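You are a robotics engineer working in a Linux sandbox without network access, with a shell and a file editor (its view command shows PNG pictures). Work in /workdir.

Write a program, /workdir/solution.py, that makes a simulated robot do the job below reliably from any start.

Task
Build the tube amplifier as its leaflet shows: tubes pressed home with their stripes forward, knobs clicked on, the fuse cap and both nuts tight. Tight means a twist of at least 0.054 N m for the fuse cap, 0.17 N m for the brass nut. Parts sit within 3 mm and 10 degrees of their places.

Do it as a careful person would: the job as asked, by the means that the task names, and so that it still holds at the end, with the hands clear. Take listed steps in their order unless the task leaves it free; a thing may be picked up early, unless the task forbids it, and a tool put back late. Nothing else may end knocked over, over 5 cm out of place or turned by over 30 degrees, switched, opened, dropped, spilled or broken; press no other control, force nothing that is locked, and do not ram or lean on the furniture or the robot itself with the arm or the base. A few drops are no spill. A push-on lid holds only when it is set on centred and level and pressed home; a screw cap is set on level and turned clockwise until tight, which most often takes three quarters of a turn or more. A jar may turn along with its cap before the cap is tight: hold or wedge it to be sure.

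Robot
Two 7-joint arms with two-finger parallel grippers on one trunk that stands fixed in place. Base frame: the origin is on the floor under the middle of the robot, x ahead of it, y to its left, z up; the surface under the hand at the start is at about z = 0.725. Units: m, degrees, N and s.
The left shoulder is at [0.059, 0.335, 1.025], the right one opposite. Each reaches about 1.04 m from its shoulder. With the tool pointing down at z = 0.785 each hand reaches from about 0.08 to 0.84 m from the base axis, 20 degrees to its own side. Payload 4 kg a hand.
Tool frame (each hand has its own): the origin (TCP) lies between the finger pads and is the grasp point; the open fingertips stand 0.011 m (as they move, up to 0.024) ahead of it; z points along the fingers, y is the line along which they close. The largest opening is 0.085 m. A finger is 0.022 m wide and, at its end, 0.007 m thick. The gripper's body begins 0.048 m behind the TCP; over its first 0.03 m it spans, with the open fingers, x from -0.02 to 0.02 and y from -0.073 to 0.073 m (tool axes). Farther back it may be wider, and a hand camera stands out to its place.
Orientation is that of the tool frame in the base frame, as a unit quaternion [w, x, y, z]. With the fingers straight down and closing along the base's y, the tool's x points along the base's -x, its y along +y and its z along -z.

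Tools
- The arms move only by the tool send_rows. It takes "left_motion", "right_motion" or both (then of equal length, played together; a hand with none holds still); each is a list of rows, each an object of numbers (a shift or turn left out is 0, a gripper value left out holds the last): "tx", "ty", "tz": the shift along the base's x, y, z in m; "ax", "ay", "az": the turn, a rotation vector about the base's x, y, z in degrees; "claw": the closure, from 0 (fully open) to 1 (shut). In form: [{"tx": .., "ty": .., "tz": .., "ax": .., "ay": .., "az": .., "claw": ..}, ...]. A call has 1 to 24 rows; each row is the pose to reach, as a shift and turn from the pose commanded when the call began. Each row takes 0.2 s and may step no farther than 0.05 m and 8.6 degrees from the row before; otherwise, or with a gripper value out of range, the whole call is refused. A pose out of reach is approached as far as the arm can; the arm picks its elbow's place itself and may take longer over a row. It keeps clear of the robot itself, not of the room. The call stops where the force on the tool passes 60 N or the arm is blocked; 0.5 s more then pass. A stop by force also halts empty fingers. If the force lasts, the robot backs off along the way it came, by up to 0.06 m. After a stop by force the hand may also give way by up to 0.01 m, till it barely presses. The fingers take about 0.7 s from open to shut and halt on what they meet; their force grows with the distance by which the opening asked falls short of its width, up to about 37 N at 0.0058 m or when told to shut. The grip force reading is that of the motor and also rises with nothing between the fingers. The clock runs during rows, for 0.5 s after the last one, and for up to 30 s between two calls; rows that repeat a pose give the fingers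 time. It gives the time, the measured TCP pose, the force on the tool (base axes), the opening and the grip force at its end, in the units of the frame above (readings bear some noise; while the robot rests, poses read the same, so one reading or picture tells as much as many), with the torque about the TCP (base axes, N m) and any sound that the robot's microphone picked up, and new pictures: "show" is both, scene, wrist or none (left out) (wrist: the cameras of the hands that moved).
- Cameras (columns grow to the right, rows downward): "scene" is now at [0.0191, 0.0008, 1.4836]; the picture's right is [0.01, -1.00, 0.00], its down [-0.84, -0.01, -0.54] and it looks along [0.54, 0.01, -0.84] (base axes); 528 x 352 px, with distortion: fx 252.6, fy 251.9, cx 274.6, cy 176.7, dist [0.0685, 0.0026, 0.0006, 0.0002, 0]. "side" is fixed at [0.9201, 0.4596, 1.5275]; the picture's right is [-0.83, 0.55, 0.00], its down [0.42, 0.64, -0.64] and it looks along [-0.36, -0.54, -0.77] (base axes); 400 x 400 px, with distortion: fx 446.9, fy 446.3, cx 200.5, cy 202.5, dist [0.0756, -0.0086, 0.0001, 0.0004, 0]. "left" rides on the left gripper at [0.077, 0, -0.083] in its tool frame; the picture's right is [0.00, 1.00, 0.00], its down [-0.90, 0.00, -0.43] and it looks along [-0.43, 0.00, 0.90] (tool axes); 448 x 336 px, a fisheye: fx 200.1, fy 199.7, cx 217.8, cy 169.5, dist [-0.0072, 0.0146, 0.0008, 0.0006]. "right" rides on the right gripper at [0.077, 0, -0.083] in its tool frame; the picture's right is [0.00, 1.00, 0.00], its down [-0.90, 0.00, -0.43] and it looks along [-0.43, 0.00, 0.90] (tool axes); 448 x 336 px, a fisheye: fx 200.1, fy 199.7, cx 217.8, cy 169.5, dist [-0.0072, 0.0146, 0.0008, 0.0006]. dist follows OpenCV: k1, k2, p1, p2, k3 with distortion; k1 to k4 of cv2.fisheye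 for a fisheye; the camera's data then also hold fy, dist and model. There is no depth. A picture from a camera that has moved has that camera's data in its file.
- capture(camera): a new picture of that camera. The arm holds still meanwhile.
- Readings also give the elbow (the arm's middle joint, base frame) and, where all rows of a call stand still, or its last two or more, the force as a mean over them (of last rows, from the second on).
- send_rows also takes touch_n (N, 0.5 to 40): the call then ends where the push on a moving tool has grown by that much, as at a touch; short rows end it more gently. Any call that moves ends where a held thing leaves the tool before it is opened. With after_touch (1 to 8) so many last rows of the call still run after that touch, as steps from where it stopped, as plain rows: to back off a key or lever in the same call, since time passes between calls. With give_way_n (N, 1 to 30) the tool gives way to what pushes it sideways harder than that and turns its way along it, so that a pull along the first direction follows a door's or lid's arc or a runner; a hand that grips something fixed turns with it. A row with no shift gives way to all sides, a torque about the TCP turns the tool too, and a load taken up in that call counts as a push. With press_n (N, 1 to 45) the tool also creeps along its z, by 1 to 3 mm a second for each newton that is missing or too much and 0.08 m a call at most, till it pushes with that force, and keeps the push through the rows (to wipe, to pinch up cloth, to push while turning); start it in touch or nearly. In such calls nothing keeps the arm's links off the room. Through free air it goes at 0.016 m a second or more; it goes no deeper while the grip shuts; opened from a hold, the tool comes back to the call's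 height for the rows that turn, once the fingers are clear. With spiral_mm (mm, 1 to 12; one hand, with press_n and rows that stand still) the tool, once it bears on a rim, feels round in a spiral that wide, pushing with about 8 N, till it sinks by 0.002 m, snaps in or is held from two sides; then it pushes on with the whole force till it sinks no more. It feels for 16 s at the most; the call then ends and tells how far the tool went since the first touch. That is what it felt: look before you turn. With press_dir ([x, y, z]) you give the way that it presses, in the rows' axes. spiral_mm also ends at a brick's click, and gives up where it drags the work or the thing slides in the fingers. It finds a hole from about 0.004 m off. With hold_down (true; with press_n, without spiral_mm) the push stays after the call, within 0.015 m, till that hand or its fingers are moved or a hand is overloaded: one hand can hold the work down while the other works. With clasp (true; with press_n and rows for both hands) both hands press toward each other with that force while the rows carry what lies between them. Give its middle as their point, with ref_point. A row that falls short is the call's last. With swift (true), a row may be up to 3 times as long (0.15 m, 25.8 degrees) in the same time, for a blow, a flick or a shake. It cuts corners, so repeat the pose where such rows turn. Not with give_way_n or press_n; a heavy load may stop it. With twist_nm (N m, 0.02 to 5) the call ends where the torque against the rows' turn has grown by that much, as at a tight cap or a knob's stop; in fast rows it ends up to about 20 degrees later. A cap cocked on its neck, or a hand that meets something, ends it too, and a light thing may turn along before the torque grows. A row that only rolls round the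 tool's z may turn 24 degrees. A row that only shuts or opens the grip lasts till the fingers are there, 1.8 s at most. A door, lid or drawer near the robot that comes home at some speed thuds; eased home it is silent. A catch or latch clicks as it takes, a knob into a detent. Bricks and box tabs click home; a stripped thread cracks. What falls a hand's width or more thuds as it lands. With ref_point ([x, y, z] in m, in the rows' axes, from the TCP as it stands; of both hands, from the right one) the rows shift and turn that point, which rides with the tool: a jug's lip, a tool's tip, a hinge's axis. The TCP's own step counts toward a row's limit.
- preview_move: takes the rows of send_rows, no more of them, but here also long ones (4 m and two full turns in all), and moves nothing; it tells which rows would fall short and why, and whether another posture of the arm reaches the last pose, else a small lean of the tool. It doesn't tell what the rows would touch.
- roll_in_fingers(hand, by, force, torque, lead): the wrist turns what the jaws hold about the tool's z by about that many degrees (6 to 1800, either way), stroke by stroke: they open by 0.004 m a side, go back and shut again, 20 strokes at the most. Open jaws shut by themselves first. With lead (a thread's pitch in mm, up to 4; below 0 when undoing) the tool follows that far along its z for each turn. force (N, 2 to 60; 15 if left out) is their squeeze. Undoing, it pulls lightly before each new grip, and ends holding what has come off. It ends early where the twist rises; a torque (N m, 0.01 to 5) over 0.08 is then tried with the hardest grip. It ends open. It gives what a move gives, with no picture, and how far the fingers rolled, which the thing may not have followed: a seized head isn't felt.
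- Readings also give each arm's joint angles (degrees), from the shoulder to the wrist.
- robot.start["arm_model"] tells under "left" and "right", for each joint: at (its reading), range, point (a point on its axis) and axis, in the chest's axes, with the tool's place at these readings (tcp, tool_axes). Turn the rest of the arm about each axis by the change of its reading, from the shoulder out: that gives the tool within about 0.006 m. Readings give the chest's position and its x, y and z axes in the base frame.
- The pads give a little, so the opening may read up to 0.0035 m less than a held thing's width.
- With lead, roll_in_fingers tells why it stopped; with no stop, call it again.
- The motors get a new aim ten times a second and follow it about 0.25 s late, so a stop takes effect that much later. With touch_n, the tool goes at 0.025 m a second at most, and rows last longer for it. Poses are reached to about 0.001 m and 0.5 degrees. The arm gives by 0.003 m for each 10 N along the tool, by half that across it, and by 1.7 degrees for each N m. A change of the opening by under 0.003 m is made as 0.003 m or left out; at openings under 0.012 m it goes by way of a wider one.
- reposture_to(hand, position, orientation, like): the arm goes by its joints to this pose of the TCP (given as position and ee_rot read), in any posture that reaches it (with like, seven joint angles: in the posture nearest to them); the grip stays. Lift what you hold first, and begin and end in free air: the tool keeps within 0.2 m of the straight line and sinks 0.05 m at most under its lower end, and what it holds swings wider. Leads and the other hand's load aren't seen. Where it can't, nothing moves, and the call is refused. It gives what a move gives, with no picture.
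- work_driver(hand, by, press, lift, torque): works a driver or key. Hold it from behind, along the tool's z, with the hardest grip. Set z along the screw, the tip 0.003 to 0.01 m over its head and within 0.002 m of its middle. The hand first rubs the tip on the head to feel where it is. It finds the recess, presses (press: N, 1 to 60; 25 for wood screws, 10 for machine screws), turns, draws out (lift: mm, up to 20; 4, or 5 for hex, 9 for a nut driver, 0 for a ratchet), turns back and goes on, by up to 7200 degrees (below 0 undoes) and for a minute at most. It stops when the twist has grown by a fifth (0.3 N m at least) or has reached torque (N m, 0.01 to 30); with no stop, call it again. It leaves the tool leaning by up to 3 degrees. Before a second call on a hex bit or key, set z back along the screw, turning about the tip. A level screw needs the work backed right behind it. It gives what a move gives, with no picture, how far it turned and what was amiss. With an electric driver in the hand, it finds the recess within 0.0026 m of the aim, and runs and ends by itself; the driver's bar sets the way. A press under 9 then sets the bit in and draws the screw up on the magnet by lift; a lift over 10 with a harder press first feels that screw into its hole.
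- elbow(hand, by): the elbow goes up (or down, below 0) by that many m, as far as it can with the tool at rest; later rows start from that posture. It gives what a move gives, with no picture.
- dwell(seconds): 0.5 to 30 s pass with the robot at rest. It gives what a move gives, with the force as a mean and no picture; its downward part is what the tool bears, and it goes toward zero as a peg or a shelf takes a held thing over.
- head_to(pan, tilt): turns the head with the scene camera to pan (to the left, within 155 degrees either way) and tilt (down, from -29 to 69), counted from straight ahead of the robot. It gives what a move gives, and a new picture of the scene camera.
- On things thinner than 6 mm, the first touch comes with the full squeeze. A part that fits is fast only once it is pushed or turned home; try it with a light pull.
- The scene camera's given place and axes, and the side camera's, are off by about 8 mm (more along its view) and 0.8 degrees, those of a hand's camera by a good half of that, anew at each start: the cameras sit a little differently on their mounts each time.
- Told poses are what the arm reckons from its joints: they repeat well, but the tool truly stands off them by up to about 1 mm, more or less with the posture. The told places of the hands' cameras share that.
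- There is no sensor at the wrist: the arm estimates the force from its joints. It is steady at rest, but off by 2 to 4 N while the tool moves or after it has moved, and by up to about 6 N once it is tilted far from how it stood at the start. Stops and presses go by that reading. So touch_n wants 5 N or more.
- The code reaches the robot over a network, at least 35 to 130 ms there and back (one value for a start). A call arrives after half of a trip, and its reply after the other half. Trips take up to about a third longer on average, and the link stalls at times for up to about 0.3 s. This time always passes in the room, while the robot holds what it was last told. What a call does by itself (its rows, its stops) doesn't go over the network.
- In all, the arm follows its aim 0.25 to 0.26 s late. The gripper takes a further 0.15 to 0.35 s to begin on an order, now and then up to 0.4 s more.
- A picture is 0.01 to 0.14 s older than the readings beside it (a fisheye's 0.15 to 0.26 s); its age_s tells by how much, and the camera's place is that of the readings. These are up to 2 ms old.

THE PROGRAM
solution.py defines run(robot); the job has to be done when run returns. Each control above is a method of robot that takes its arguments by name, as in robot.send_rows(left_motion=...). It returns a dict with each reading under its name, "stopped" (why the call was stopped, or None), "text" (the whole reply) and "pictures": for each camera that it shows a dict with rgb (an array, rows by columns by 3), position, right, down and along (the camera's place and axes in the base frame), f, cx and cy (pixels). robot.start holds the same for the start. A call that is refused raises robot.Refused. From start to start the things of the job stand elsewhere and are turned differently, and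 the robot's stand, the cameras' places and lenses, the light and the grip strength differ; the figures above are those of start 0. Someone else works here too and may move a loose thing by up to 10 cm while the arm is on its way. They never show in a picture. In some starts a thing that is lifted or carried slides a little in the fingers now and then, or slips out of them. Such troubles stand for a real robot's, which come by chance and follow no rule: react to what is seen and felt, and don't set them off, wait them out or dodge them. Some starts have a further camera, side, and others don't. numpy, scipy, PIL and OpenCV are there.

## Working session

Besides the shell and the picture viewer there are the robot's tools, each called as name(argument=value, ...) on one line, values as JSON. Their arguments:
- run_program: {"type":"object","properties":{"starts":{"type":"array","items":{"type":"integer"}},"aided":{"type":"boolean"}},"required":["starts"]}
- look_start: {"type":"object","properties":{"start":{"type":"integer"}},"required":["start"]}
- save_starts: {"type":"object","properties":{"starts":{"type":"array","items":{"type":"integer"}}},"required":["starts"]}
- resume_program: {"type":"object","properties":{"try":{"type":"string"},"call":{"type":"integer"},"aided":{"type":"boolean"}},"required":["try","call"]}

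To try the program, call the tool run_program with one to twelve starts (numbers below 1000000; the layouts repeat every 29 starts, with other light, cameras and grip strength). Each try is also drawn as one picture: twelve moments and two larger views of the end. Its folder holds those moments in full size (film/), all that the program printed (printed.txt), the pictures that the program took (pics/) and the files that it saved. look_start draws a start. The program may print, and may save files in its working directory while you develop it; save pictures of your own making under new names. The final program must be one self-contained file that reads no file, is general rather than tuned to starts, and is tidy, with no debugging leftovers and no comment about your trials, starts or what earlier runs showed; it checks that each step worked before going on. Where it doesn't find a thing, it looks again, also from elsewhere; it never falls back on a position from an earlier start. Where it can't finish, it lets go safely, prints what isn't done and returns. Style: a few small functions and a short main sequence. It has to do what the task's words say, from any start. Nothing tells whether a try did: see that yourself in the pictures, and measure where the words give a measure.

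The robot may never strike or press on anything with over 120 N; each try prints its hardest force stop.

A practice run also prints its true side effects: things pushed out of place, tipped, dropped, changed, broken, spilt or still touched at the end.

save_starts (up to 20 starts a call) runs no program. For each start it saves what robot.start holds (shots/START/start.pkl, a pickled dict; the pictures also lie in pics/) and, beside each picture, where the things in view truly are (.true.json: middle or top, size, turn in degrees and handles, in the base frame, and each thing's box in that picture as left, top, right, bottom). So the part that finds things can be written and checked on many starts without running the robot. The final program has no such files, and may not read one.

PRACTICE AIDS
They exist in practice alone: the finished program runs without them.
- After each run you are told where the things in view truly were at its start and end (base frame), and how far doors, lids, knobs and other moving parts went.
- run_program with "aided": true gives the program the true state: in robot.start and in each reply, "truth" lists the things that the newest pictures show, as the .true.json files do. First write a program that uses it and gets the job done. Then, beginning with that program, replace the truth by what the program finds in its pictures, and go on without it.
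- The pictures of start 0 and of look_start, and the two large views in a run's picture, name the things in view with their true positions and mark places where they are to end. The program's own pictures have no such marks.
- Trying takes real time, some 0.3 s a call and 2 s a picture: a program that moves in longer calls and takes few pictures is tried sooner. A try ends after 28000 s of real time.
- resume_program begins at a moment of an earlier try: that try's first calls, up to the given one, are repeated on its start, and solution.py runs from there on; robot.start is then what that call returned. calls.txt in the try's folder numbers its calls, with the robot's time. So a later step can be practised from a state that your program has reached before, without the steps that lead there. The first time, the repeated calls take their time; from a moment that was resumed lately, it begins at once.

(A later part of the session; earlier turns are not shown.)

```bash
cd /workdir && ls && wc -l src/*.py && cat build.sh
```

```text
ba0.pkl
build.sh
cal.pkl
cal.py
calls.py
dev.py
e_fit.py
e_spot.py
ev.py
fake.py
fits.pkl
holdstat.py
lg.py
m1.py
m10.py
m11.py
m12.py
m13.py
m14.py
m15.py
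m16.py
m17.py
m18.py
m19.py
m2.py
m20.py
m21.py
m22.py
m23.py
m24.py
m3.py
m4.py
m5.py
m6.py
m7.py
m8.py
m9.py
mont.py
mosaic.pkl
o.txt
pics
r21.pkl
rays.txt
runs
shots
solution.py
src
start0
t1.py
t2.py
t3.py
tones.pkl
truth.py
up.py
v
    69 src/a_core.py
    48 src/b_view.py
   176 src/c_arm.py
   130 src/d_chassis.py
   180 src/e_space.py
   379 src/f_parts.py
   271 src/g_cell.py
   212 src/h_hold.py
   196 src/i_handle.py
   227 src/j_build.py
    13 src/x_all.py
    53 src/x_collect.py
    41 src/x_e2.py
    29 src/x_explore.py
    99 src/x_mech.py
    16 src/x_settle.py
    74 src/y_helpers.py
   110 src/z_debug.py
  2323 total
#!/bin/bash
# build.sh [debug]
cd /workdir
if [ "$1" = final ]; then cat src/[a-w]_*.py > solution.py; else cat src/[a-w]_*.py src/z_debug.py $2 > solution.py; fi
python -c "import solution" && echo built $(wc -l < solution.py)
```

```bash
cd /workdir && cat src/a_core.py src/b_view.py src/c_arm.py
```

```text
from copy import copy
from functools import cache
from itertools import product

import cv2
import numpy as np
from scipy import ndimage
from scipy.spatial.transform import Rotation

X, Y, UP = np.eye(3)


def unit(v):
    v = np.asarray(v, float)
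    return v / (np.linalg.norm(v, axis=-1, keepdims=True) + 1e-12)


def cross(a, b):
    return np.array([a[1] * b[2] - a[2] * b[1], a[2] * b[0] - a[0] * b[2], a[0] * b[1] - a[1] * b[0]])


def rotmat(w):
    return cv2.Rodrigues(np.asarray(w, float))[0]


def rotvec(R):
    return Rotation.from_matrix(R).as_rotvec()


def turn(axis, degrees):
    return rotmat(unit(axis) * np.radians(degrees))


def angle_between(a, b):
    return np.degrees(np.arccos(np.clip(unit(a) @ unit(b), -1, 1)))


def angle_about(axis, a, b):
    """The turn about the axis that takes a to b, in degrees."""
    return np.degrees(np.arctan2(cross(a, b) @ axis, a @ b - (a @ axis) * (b @ axis)))


def wrap(degrees):
    return (degrees + 180) % 360 - 180


def heading(degrees):
    return np.array([np.cos(np.radians(degrees)), np.sin(np.radians(degrees)), 0.0])


def frame(z, x):
    """Axes (as columns) with the given z and an x as near to the given one as can be."""
    z = unit(z)
    x = unit(x - z * (x @ z))
    return np.c_[x, cross(z, x), z]


def down(azimuth, tilt=0.0):
    """Tool axes with the fingers down and the camera towards the azimuth; a tilt raises the camera."""
    return frame(-UP, heading(azimuth)) @ turn(Y, tilt)


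def inverse(at, axes):
    return -axes.T @ at, axes.T


def apart(a, b):
    """The level distance of two points."""
    return np.hypot(a[0] - b[0], a[1] - b[1])


class View:
    """A picture and its camera. mount (turn, shift in the camera's axes) corrects the told pose."""

    def __init__(self, picture, mount):
        self.rgb = picture['rgb'].astype(np.float32)
        self.told_at = np.array(picture['position'], float)
        self.told_axes = frame(picture['along'], np.array(picture['right'], float))
        self.focal = np.array([picture['f'], picture['fy']])
        self.centre = np.array([picture['cx'], picture['cy']])
        self.dist = np.array(picture['dist'], float)
        self.fisheye = picture['model'] == 'fisheye'
        self.mount = mount

    def pose(self, mount=None):
        mount = self.mount if mount is None else mount
        return self.told_at + self.told_axes @ mount[3:], self.told_axes @ rotmat(mount[:3])

    def moved(self, pose):
        view = copy(self)
        view.told_at, view.told_axes = pose[0] + pose[1] @ self.told_at, pose[1] @ self.told_axes
        return view

    def project(self, points, mount=None):
        at, axes, k, focal, centre = (v.astype(points.dtype) for v in (*self.pose(mount), self.dist, self.focal, self.centre))
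        c = (points - at) @ axes
        if self.fisheye:
            radius = np.hypot(c[..., 0], c[..., 1]) + 1e-9
            angle = np.arctan2(radius, c[..., 2])
            s = angle * angle
            scale = angle * (1 + s * (k[0] + s * (k[1] + s * (k[2] + s * k[3])))) / radius
        else:
            depth = np.maximum(c[..., 2], 1e-3)
            s = (c[..., 0] ** 2 + c[..., 1] ** 2) / depth ** 2
            scale = (1 + s * (k[0] + s * k[1])) / depth
        return c[..., :2] * scale[..., None] * focal + centre

    def sample(self, points, image=None):
        """The picture's colours at a grid of points."""
        uv = self.project(points).astype(np.float32)
        return cv2.remap(self.rgb if image is None else image, uv[..., 0], uv[..., 1], cv2.INTER_LINEAR)

    def shows(self, points):
        """Whether points lie well inside the picture."""
        uv = self.project(points)
        inside = (uv > 4).all(-1) & (uv < np.array(self.rgb.shape[1::-1]) - 5).all(-1)
        return inside & ((np.linalg.norm(uv - self.centre, axis=-1) < 205) | (not self.fisheye))


UPPER_ARM, FOREARM, HAND = 0.4208, 0.3143, 0.3095
CAMERA_AT, CAMERA_ALONG = np.array([0.0778, 0, -0.0825]), unit([-0.431, 0, 0.902])
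MAX_OPENING = 0.085


class Trouble(Exception):
    """A step did not work."""


def tip_ahead(opening):
    """How far the fingertips stand ahead of the TCP."""
    return np.sqrt(0.0572 ** 2 - (opening / 2 - 0.0052) ** 2) - 0.0327


def rows_between(start, goal, step, turn_step):
    turned = np.degrees(np.linalg.norm(rotvec(goal[1] @ start[1].T)))
    return max(np.linalg.norm(goal[0] - start[0]) / step, turned / turn_step)


def straight(start, goal, step=0.045, turn_step=8.2):
    """Poses along a straight line."""
    shift, twist = goal[0] - start[0], rotvec(goal[1] @ start[1].T)
    count = int(rows_between(start, goal, step, turn_step)) + 1
    return [(start[0] + share * shift, rotmat(share * twist) @ start[1]) for share in np.arange(1, count + 1) / count]


class Arm:
    """One arm with its gripper and camera. aim is the pose last commanded, hold the part in its fingers."""

    def __init__(self, cell, name):
        self.cell, self.robot, self.name = cell, cell.robot, name
        self.side = 1 if name == 'left' else -1
        self.shoulder = np.array([0.059, 0.335 * self.side, 1.025])
        self.model = self.robot.start['arm_model'][name]
        self.mount, self.white, self.hold = np.zeros(6), None, None
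        self.aim = self.at, self.axes

    @property
    def other(self):
        return self.cell.arms[self.side > 0]

    def reading(self, key):
        return np.array(self.cell.reply[f'{self.name}_{key}'], float)

    @property
    def at(self):
        return self.reading('position')

    @property
    def axes(self):
        return Rotation.from_quat(np.roll(self.reading('ee_rot'), -1)).as_matrix()

    @property
    def opening(self):
        return float(self.reading('width'))

    def forward(self, joints):
        """The tool's pose at these joint angles, and each joint's point and axis."""
        R, shift, pivots, axes = np.eye(3), np.array(self.robot.start['chest position']), [], []
        for point, axis, angle in zip(self.model['point'], self.model['axis'], joints - self.model['at']):
            pivots.append(R @ point + shift)
            axes.append(R @ axis)
            R = R @ rotmat(np.multiply(axis, np.radians(angle)))
            shift = pivots[-1] - R @ point
        x, _, z = np.array(self.model['tool_axes'])
        return R @ self.model['tcp'] + shift, R @ frame(z, x), np.array(pivots), np.array(axes)

    def elbow_drift(self, joints):
        """How far the elbow stands to the side of its highest place."""
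        pivots = self.forward(joints)[2]
        return abs((pivots[3] - self.shoulder) @ unit(cross(UP, pivots[5] - self.shoulder)))

    def rows_before_drift(self, poses, most):
        """Through how many of the poses the joints, moving as little as they can, keep the elbow's drift under this."""
        joints = self.reading('joint angles')
        for count, (at, axes) in enumerate(poses):
            for _ in range(3):
                tool_at, tool_axes, pivots, hinges = self.forward(joints)
                error = np.r_[at - tool_at, 0.3 * cv2.Rodrigues(axes @ tool_axes.T)[0].ravel()]
                J = np.r_[np.cross(hinges, tool_at - pivots).T, 0.3 * hinges.T]
                joints = joints + np.degrees(J.T @ np.linalg.solve(J @ J.T + 2e-4 * np.eye(6), error))
            if self.elbow_drift(joints) > most or pivots[3, 1] < self.cell.wall + 0.11:
                return count
        return len(poses)

    def tangled(self):
        """Whether the shoulder or the wrist has flipped over, or the wrist is at the end of its roll."""
        joints = self.reading('joint angles')
        return joints[5] < 5 or np.any(np.abs(joints[::2]) > [130, 110, 170, 173])

    def joints_for(self, at, axes):
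        """Joint angles with the elbow up, and the distance from shoulder to wrist."""
        reach = at - HAND * axes[:, 2] - self.shoulder
        span = np.linalg.norm(reach)
        across = unit([-reach[1], reach[0], 0])
        fold = np.arccos(np.clip((span ** 2 - UPPER_ARM ** 2 - FOREARM ** 2) / (2 * UPPER_ARM * FOREARM), -1, 1))
        lean = np.arccos(reach[2] / span) - np.arctan2(FOREARM * np.sin(fold), UPPER_ARM + FOREARM * np.cos(fold))
        forearm = rotmat(across * (lean + fold))[:, 2]
        hinge = unit(cross(forearm, axes[:, 2]))
        return np.array([-self.side * np.degrees(np.arctan2(reach[1], reach[0])), np.degrees(lean), 0, np.degrees(fold),
                         self.side * angle_about(forearm, across, hinge), angle_between(forearm, axes[:, 2]),
                         self.side * angle_about(axes[:, 2], hinge, -axes[:, 1])]), span

    def pose_for(self, joints):
        """The inverse of joints_for."""
        upper = turn(UP, -self.side * joints[0]) @ turn(Y, joints[1])
        fore = upper @ turn(Y, joints[3])
        axes = fore @ turn(UP, self.side * joints[4]) @ turn(Y, joints[5]) @ turn(UP, self.side * joints[6] + 180)
        return self.shoulder + UPPER_ARM * upper[:, 2] + FOREARM * fore[:, 2] + HAND * axes[:, 2], axes

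    def strain(self, at, axes):
        """0 for an easy pose, growing towards the arm's limits, and infinite beyond them."""
        joints, span = self.joints_for(at, axes)
        wrist = at - HAND * axes[:, 2]
        used = np.array([(span - 0.67) / 0.058, (18 - joints[1]) / 13, (joints[3] - 120) / 20, (abs(joints[4]) - 100) / 40,
                         (joints[5] - 100) / 13, (40 - joints[5]) / 20, (abs(joints[6]) - 120) / 40,
                         (self.cell.wall + 0.14 - wrist[1]) / 0.05, (0.30 - apart(wrist, parking(self.other)[0])) / 0.12])
        return np.inf if used.max() > 1 else float(np.sum(np.maximum(used, 0) ** 2))

    def send(self, poses, **options):
        """Play poses (at, axes) as rows; tell why the call stopped, if it did."""
        claw = {'claw': options.pop('claw')} if 'claw' in options else {}
        at, axes = self.aim
        rows = [dict(zip(('tx', 'ty', 'tz', 'ax', 'ay', 'az'),
                         map(float, np.r_[p - at, np.degrees(rotvec(R @ axes.T))])), **claw) for p, R in poses]
        reply = self.cell.reply = self.robot.send_rows(**{self.name + '_motion': rows}, **options)
        self.cell.snaps += 'snap' in (reply.get('heard') or '')
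        self.aim = (self.at, self.axes) if reply['stopped'] or 'press_n' in options else poses[-1]
        if self.hold and self.opening < 0.6 * self.hold.width:
            raise Trouble(f'the {self.hold.kind.name} slipped out of the fingers')
        return reply['stopped']

    def swing(self, start, goal, step=0.045):
        """Poses along which the joints turn evenly, so that they stay within their ranges."""
        first, last = self.joints_for(*start)[0], self.joints_for(*goal)[0]
        first[6] += 360 * round((self.reading('joint angles')[6] - first[6]) / 360)
        coarse = [self.pose_for(joints) for joints in np.linspace(first, last, 9)]
        count = int(8 * max(rows_between(*leg, step, 7.8) for leg in zip(coarse, coarse[1:]))) + 1
        return [self.pose_for(joints) for joints in np.linspace(first, last, count + 1)[1:-1]] + [goal]

    def play(self, poses, **options):
        for first in range(0, len(poses), 21):
            if stopped := self.send(poses[first:first + 21], **options):
                return stopped

    def line(self, at, axes=None, step=0.045, **options):
        return self.play(straight(self.aim, (at, self.aim[1] if axes is None else axes), step), **options)

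    def glide(self, poses):
        """Go through free air, and raise the elbow whenever it is about to drift aside."""
        while poses:
            count = self.rows_before_drift(poses[:21], 0.11)
            if count < len(poses[:21]) and self.elbow_drift(self.reading('joint angles')) > 0.07:
                self.cell.reply = self.robot.elbow(hand=self.name, by=0.3)
                count = self.rows_before_drift(poses[:21], max(0.11, self.elbow_drift(self.reading('joint angles')) + 0.03))
            if stopped := self.send(poses[:max(count, 3)]):
                return stopped
            poses = poses[max(count, 3):]

    def set_opening(self, opening):
        self.send([self.aim], claw=float(np.clip(1 - opening / MAX_OPENING, 0, 1)))
        return self.opening

    def ease(self):
        """Take back the push that a press has left."""
        for _ in range(3):
            push = self.reading('contact_force')[2]
            if push > 4:
                self.line(self.aim[0] + UP * 0.0007 * push)
                self.aim = self.at, self.aim[1]

    def capture(self):
        self.cell.reply = self.robot.dwell(seconds=0.5)
        return View(self.robot.capture(camera=self.name)['pictures'][self.name], self.mount)
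```

```bash
cd /workdir && cat src/d_chassis.py src/e_space.py
```

```text
# The chassis's frame: origin on its top plate amid the sockets, x to the right, y to the back.
TABLE_Z, MAT_Z, DECK_Z = 0.725, 0.735, 0.7708
DECK_X, DECK_FRONT, DECK_BACK = 0.1292, -0.0695, 0.0795
SOCKETS = [np.array([x, 0, 0.014]) for x in (-0.064, -0.022, 0.022, 0.064)]
SHAFTS = [np.array([x, -0.047, 0]) for x in (-0.060, 0, 0.060)]
STUDS = [np.array([x, 0, 0.051]) for x in (-0.117, 0.117)]
FUSE_HOLDER = np.array([0.075, 0.055, 0.022])
TRANSFORMER = np.array([-0.030, 0.055, 0.034])

PIN_HOLES = np.array([0.0088 * heading(a) for a in np.arange(22.5, 360, 45)])
DIAL_TICKS = np.array([0.0155 * heading(a) for a in np.arange(-45, 226, 27)])
SPOTS = ([(p, PIN_HOLES, 0.04) for p in SOCKETS] + [(p, DIAL_TICKS, 0.012) for p in SHAFTS]
         + [(np.array([p[0], -0.0218, 0]), np.zeros((1, 3)), 0.06) for p in SOCKETS])
EDGES = ([(np.array([s * DECK_X, y, -0.0006]), s * X) for s in (-1, 1) for y in np.r_[-0.06:-0.01:4j, 0.015:0.07:4j]]
         + [(np.array([x, DECK_FRONT, -0.001]), -Y) for x in (-0.12, -0.1, -0.08, -0.04, -0.02, 0.02, 0.04, 0.08, 0.1, 0.12)]
         + [(np.array([x, DECK_BACK, -0.0008]), Y) for x in np.r_[-0.12:-0.09:3j, 0.02:0.12:7j]])


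def plane_grid(at, axes, half_x, half_y, cell):
    """Points of a plane; rows run along its y, columns along its x."""
    xs, ys = (np.arange(-round(h / cell), round(h / cell) + 1) * cell for h in (half_x, half_y))
    return at + xs[None, :, None] * axes[:, 0] + ys[:, None, None] * axes[:, 1]


def match_pattern(image, grid, pattern, half, yaws):
    """The best place and yaw of pattern(x, y) in a picture of a level grid, and its score."""
    cell = grid[0, 1, 0] - grid[0, 0, 0]
    best = (-np.inf,)
    for yaw in yaws:
        local = plane_grid(np.zeros(3), turn(UP, -yaw), half, half, cell)
        template = pattern(local[..., 0], local[..., 1]).astype(np.float32)
        score = cv2.filter2D(image, -1, template / np.abs(template).sum(), borderType=cv2.BORDER_CONSTANT)
        if score.max() > best[0]:
            best = (score.max(), grid[np.unravel_index(score.argmax(), score.shape)], yaw)
    return best


def deck_pattern(x, y):
    """Light where the top plate is, dark just round it and at the transformer and the fuse holder."""
    outside = np.maximum(np.abs(x) - DECK_X, np.maximum(DECK_FRONT - y, y - DECK_BACK))
    dark = (((outside > 0) & (outside < 0.012)) | (np.hypot(x - FUSE_HOLDER[0], y - FUSE_HOLDER[1]) < 0.009)
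            | ((np.abs(x - TRANSFORMER[0]) < 0.034) & (np.abs(y - TRANSFORMER[1]) < 0.02)))
    light = (outside < 0) & ~dark & ((outside > -0.02) | (y > 0.025))
    return light / light.sum() - dark / dark.sum()


def search_chassis(view, near, reach, yaws, cell):
    grid = plane_grid(np.r_[near[:2], DECK_Z], np.eye(3), reach + 0.17, reach + 0.17, cell)
    blue = view.sample(grid)[..., 2]
    _, at, yaw = match_pattern(np.minimum(blue / np.percentile(blue, 93), 1), grid, deck_pattern, 0.17, yaws)
    return at, turn(UP, yaw)


def find_spot(view, at, axes, dots, least, reach):
    """The pixel where a group of dark dots best fits, near a point of the chassis."""
    cell, margin = 0.0003, np.abs(dots).max() + 0.004
    grid = plane_grid(at, axes, margin + reach, margin + reach, cell)
    patch = np.log(view.sample(grid)[..., 1] + 8)
    darkness = np.clip(cv2.GaussianBlur(patch, (0, 0), 7) - cv2.GaussianBlur(patch, (0, 0), 2), -3 * least, 5 * least)
    middle, n = len(grid) // 2, int(reach / cell)
    shifts = np.round(dots[:, :2] / cell).astype(int) + middle
    score = np.mean([darkness[v - n:v + n + 1, u - n:u + n + 1] for u, v in shifts], 0)
    v, u = np.unravel_index(score.argmax(), score.shape)
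    if score.max() > least and 0 < min(u, v) and max(u, v) < 2 * n:
        weight = np.maximum(score - 0.8 * score.max(), 0) * (np.hypot(*np.ogrid[-v:2 * n + 1 - v, -u:2 * n + 1 - u]) < 4)
        v, u = (np.array(ndimage.center_of_mass(weight)) - n) * cell
        return view.project(at + axes @ [u, v, 0])


def find_edge(view, at, outward, along, reach):
    """The pixel where the light top plate ends, and the edge's normal in the picture."""
    grid = plane_grid(at, np.c_[outward, along], reach + 0.002, 0.004, 0.0002)
    profile = ((view.sample(grid)[..., 2] / 255) ** 2.2).mean(0)
    drop = -ndimage.gaussian_filter1d(profile, 3, order=1)
    i = drop.argmax()
    if 9 < i < len(drop) - 10 and profile[i + 10] < 0.7 * profile[i - 10] and profile[i - 10] > 0.03:
        point = grid[len(grid) // 2, i]
        tangent = unit(view.project(point + 0.002 * along) - view.project(point))
        return view.project(point), np.array([-tangent[1], tangent[0]])


def chassis_marks(view, pose, reach, in_sight):
    """Rows (point of the chassis, its pixel, the direction in which that pixel is known), and how many could be had."""
    at, axes = pose
    spots, edges = ([mark for mark in marks if in_sight(view, at + axes @ mark[0])] for marks in (SPOTS, EDGES))
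    rows = []
    for point, dots, least in spots:
        pixel = find_spot(view, at + axes @ point, axes, dots, least, reach)
        if pixel is not None:
            rows += [np.r_[point, pixel, direction] for direction in np.eye(2) * (1.5 if len(dots) > 1 else 1)]
    for point, outward in edges:
        found = find_edge(view, at + axes @ point, axes @ outward, axes @ cross(UP, outward), reach)
        rows += [np.r_[point, found[0], 0.6 * found[1]]] if found else []
    return np.reshape(rows, (-1, 7)), 2 * len(spots) + len(edges)


def fit_chassis(views, marks, pose, spread, mounts=()):
    """The pose that fits the marks best, and how many of them agree. spread tells how far it may turn and shift.
    The cameras' mounts that are given are fitted in place, and each view may be a little off on its own."""
    scale = np.r_[spread, np.tile([0.01] * 3 + [0.004] * 3, len(mounts)), np.tile([0.0012] * 3 + [0.0004] * 3, len(views))]
    x = np.r_[np.zeros(6), np.ravel(mounts), np.zeros(6 * len(views))]

    def misses(view, rows, change):
        points = pose[0] + change[3:6] + rows[:, :3] @ (rotmat(change[:3]) @ pose[1]).T
        return np.sum((view.project(points, view.mount + change[6:]) - rows[:, 3:5]) * rows[:, 5:], 1)

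    for tolerance in (5, 3, 2, 1, 0.5, 0.4, 0.4):
        normal, agreeing = np.diag((0.3 / scale) ** 2), 0
        slope = normal @ x
        for number, (view, rows) in enumerate(zip(views, marks), 1 + len(mounts)):
            blocks = [0, number] + [i + 1 for i, mount in enumerate(mounts) if mount is view.mount]
            index = (6 * np.array(blocks)[:, None] + np.arange(6)).ravel()
            miss = misses(view, rows, x[index[:12]])
            J = np.array([misses(view, rows, x[index[:12]] + step) - miss for step in 1e-6 * np.eye(12)]) / 1e-6
            J = np.r_[J, J[6:]][:len(index)]
            weighted = J / (1 + (miss / tolerance) ** 2)
            normal[np.ix_(index, index)] += weighted @ J.T
            slope[index] += weighted @ miss
            agreeing += np.sum(np.abs(miss) < 1)
        x -= np.linalg.solve(normal, slope)
        for mount, fitted in zip(mounts, x[6:].reshape(-1, 6)):
            mount[:] = fitted
    return (pose[0] + x[3:6], rotmat(x[:3]) @ pose[1]), agreeing


def deck_colour(views, pose):
    points = pose[0] + np.array([[[x, y, 0] for x in (-0.1, -0.09, 0.09, 0.1) for y in (-0.05, -0.03, 0.03)]]) @ pose[1].T
    return np.median(np.concatenate([view.sample(points)[view.shows(points)] for view in views]), 0)


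class Solid:
    """A box, or a cylinder about its z, by its middle, axes and half sizes. A loose one may be nudged at need."""

    def __init__(self, at, axes, half, cylinder=False, loose=False):
        self.at, self.axes, self.half = np.asarray(at, float), axes, np.asarray(half, float)
        self.cylinder, self.loose = cylinder, loose

    def moved(self, pose):
        return Solid(pose[0] + pose[1] @ self.at, pose[1] @ self.axes, self.half, self.cylinder, self.loose)

    def distance(self, points):
        local = (points - self.at) @ self.axes
        if self.cylinder:
            beyond = np.stack([np.hypot(local[..., 0], local[..., 1]), np.abs(local[..., 2])], -1) - self.half[1:]
        else:
            beyond = np.abs(local) - self.half
        return np.linalg.norm(np.maximum(beyond, 0), axis=-1) + np.minimum(beyond.max(-1), 0)


def box(low, high):
    return Solid(np.add(low, high) / 2, np.eye(3), np.subtract(high, low) / 2)


def post(foot, radius, height):
    return Solid(np.asarray(foot) + UP * height / 2, np.eye(3), [radius, radius, abs(height) / 2], True)


def hand_balls(opening):
    """Balls (x, y, z, radius in the tool's frame) that fill the gripper, its camera and the wrist."""
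    y, tip = opening / 2, tip_ahead(opening)
    half = [(x, y + 0.0035, tip - back, 0.0042) for x in (-0.0078, 0, 0.0078) for back in (0.0035, 0.011, 0.019, 0.027)]
    half += [(x, y + out, tip - back, 0.009) for x in (-0.007, 0.007)
             for out, back in ((0.007, 0.038), (0.012, 0.048), (0.023, 0.049))]
    half += [(x, out, z, 0.012) for x in (-0.009, 0.009)
             for out, z in ((0.008, -0.060), (y / 2 + 0.018, tip - 0.062), (y / 2 + 0.040, tip - 0.066))]
    half += [(0, y / 4 + 0.047, -0.085, 0.017), (-0.05, 0.009, -0.074, 0.014), (-0.048, 0.008, -0.094, 0.015),
             (0.082, 0.013, -0.099, 0.02), (0.08, 0.032, -0.101, 0.018), (0.058, 0.02, -0.118, 0.024)]
    middle = [(0, 0, -0.094, 0.037), (0, 0, -0.12, 0.042), (0, 0, -0.16, 0.047), (0, 0, -0.21, 0.05),
              (0, 0, -0.26, 0.06), (0, 0, -HAND, 0.08)]
    return np.vstack([half, np.multiply(half, [1, -1, 1, 1]), middle])


def placed(balls, at, axes):
    return np.c_[at + balls[:, :3] @ axes.T, balls[:, 3]]


def hand_solids(arm):
    return [solid.moved((arm.at, arm.axes)) for solid in (
        box([-0.012, -arm.opening / 2 - 0.008, -0.02], [0.012, arm.opening / 2 + 0.008, 0.024]),
        box([-0.021, -0.073, -0.1], [0.021, 0.073, -0.015]), box([-0.064, -0.025, -0.11], [0, 0.025, -0.06]),
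        box([0, -0.05, -0.14], [0.102, 0.05, -0.079]), post([0, 0, -0.06], 0.05, -0.33))]


def carried_balls(arm):
    """Balls that fill the hand and what it holds."""
    balls = hand_balls(arm.opening)
    if arm.hold:
        size = arm.hold.kind.size
        radius, long = np.median(size) / 2, size.argmax()
        along = np.linspace(-1, 1, 9) * (size[long] / 2 - radius / 2)
        balls = np.r_[balls, np.c_[arm.hold.at + along[:, None] * arm.hold.axes[:, long], np.full(9, radius)]]
    return balls


def clearances(balls, poses, solids):
    """For each pose of the tool (rows) and each solid (columns), the least gap between the balls and the solid."""
    points = np.array([at + balls[:, :3] @ axes.T for at, axes in poses])
    low, high = points.min((0, 1)), points.max((0, 1))
    gaps = np.full((len(poses), len(solids)), 0.05)
    for i, solid in enumerate(solids):
        if np.linalg.norm(solid.at - np.clip(solid.at, low, high)) < np.linalg.norm(solid.half) + 0.1:
            gaps[:, i] = np.minimum(0.05, (solid.distance(points) - balls[:, 3]).min(1))
    return gaps


def chassis_solids():
    return ([box([-0.137, DECK_FRONT - 0.002, -0.035], [0.137, DECK_BACK, 0]),
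             box(TRANSFORMER - [0.034, 0.018, TRANSFORMER[2]], TRANSFORMER + [0.034, 0.018, 0]),
             post(FUSE_HOLDER, 0.007, -FUSE_HOLDER[2])]
            + [post(p, 0.018, -p[2]) for p in SOCKETS] + [post(p, 0.003, -p[2]) for p in STUDS]
            + [post(p, 0.003, 0.015) for p in SHAFTS])


# The mat's frame: origin under its middle on the floor, x away from the robot, y to the left.
GROUND = [box([-1, -1, 0.5], [1, 1, TABLE_Z]), box([-0.14, -0.27, TABLE_Z], [0.14, 0.27, MAT_Z])]
PLATE_RESTS = [box([0.06, y - 0.004, MAT_Z], [0.13, y + 0.004, 0.747]) for y in (-0.09, 0.09)]
RACK = box([-0.003, 0.154, MAT_Z], [0.129, 0.266, 0.751])
RACK_TOP = [box([low, 0.156, MAT_Z], [high, 0.264, 0.751]) for low, high in ((-0.002, 0.009), (0.031, 0.094), (0.116, 0.128))]
FUSE_STAND = post([0.105, -0.24, MAT_Z], 0.009, 0.012)
ROOM = [box([-1, -0.8, 0.5], [1, -0.58, 2]), box([0.24, -0.6, 1.15], [0.5, 0.6, 1.4]),
        Solid([0.262, 0, 0.85], turn(Y, 27), [0.02, 0.215, 0.155])]
BEHIND_LEAFLET = box([0.177, -0.235, 0.5], [0.6, 0.235, 1])
CLUTTER = [box([-0.17, side * 0.45 - 0.17, 0.5], [0.45, side * 0.45 + 0.17, 0.785]) for side in (-1, 1)]
UNSEEN = box([-2, -2, 0], [2, 2, 0.83])


def raised(arm, pose, height):
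    """The pose lifted to a height, and drawn towards the shoulder as far as the arm needs."""
    at, axes = pose
    at = np.r_[at[:2], max(at[2], height)]
    while at[2] > pose[0][2] and arm.joints_for(at, axes)[1] > 0.722:
        at = at + 0.005 * unit((arm.shoulder - at) * [1, 1, 0])
    return at, axes


def route(arm, goal):
    """Poses along the lowest way to a goal that clears everything known: up, across and down."""
    def way(height, step):
        first, last = raised(arm, arm.aim, height), raised(arm, goal, height)
        return straight(arm.aim, first, step) + arm.swing(first, last, step) + straight(last, goal, step)

    balls, solids = carried_balls(arm), [UNSEEN] + arm.cell.in_the_way() + hand_solids(arm.other)
    rise = np.r_[0.6, [0.2] * (len(solids) - 1)]
    ends = clearances(balls, [arm.aim, goal], solids) - 0.002
    best = (-np.inf, None)
    for height in (0, 0.80, 0.83, 0.86, 0.89, 0.92, 0.95, 0.99, 1.03, 1.08):
        poses = way(height, 0.012)
        away = np.linalg.norm(np.array([at for at, _ in poses])[:, None] - [arm.aim[0], goal[0]], axis=2)
        spare = (clearances(balls, poses, solids) - np.minimum((ends + rise * away[..., None]).min(1), 0.02)).min()
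        if spare > best[0] + 0.001:
            best = (spare, height)
        if spare >= 0:
            break
    return way(best[1], 0.045)


def parking(arm):
    return np.array([0.42, 0.36 * arm.side, 0.94]), down(-30 * arm.side)


def untangle(arm):
    """Go to the parking place by the joints."""
    arm.line(*raised(arm, arm.aim, 0.97))
    at, axes = parking(arm)
    arm.cell.reply = arm.robot.reposture_to(hand=arm.name, position=at.tolist(), like=arm.joints_for(at, axes)[0].tolist(),
                                            orientation=np.roll(Rotation.from_matrix(axes).as_quat(), 1).tolist())
    arm.aim = arm.at, arm.axes


def travel(arm, at, axes, alone=True):
    """Go to a pose; alone, the other arm first gets out of the way."""
    if alone:
        park(arm.other)
    for _ in range(3):
        if arm.tangled():
            untangle(arm)
        stopped = arm.glide(route(arm, (at, axes)))
        if rows_between((arm.at, arm.axes), (at, axes), 0.003, 1.5) < 1:
            return
        arm.aim = arm.at, arm.axes
        if stopped:
            break
    raise Trouble(f'the {arm.name} hand did not get to {at.round(3)}')


def park(arm):
    if np.linalg.norm(arm.at - parking(arm)[0]) > 0.01:
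        travel(arm, *parking(arm), alone=False)


def viewpoint(arm, target, distance, azimuth=None, slant=10.0, unlike=()):
    """A clear, easy pose whose camera shows the target from about this azimuth and slant, and not as the views unlike."""
    balls, solids, now = carried_balls(arm), arm.cell.in_the_way(), angle_about(UP, X, arm.aim[1][:, 0])
    wish = -UP if azimuth is None else -turn(cross(UP, heading(azimuth)), slant) @ UP
    choices = []
    for turned, lean, farther in product(range(0, 360, 15), (-28, -15, 0, 12, 25, 38, 50), (0, 0.03, 0.07, 0.13)):
        axes = down(turned, 25.5 - lean)
        along = axes @ CAMERA_ALONG
        cost = ((angle_between(along, wish) - slant * (azimuth is None)) / 12) ** 2 + (wrap(turned - now) / 150) ** 2
        cost += farther / 0.02 + sum(max(0, 32 - angle_between(along, target - view.told_at)) / 4 for view in unlike)
        choices.append((cost, target - axes @ CAMERA_AT - along * (distance + farther), axes))
    best = (np.inf, None)
    for cost, at, axes in sorted(choices, key=lambda choice: choice[0]):
        if cost < best[0]:
            cost += 2 * arm.strain(at, axes)
            if cost < best[0] and clearances(balls, [(at, axes)], solids).min() > 0.015:
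                best = (cost, (at, axes))
    return best[1]
```

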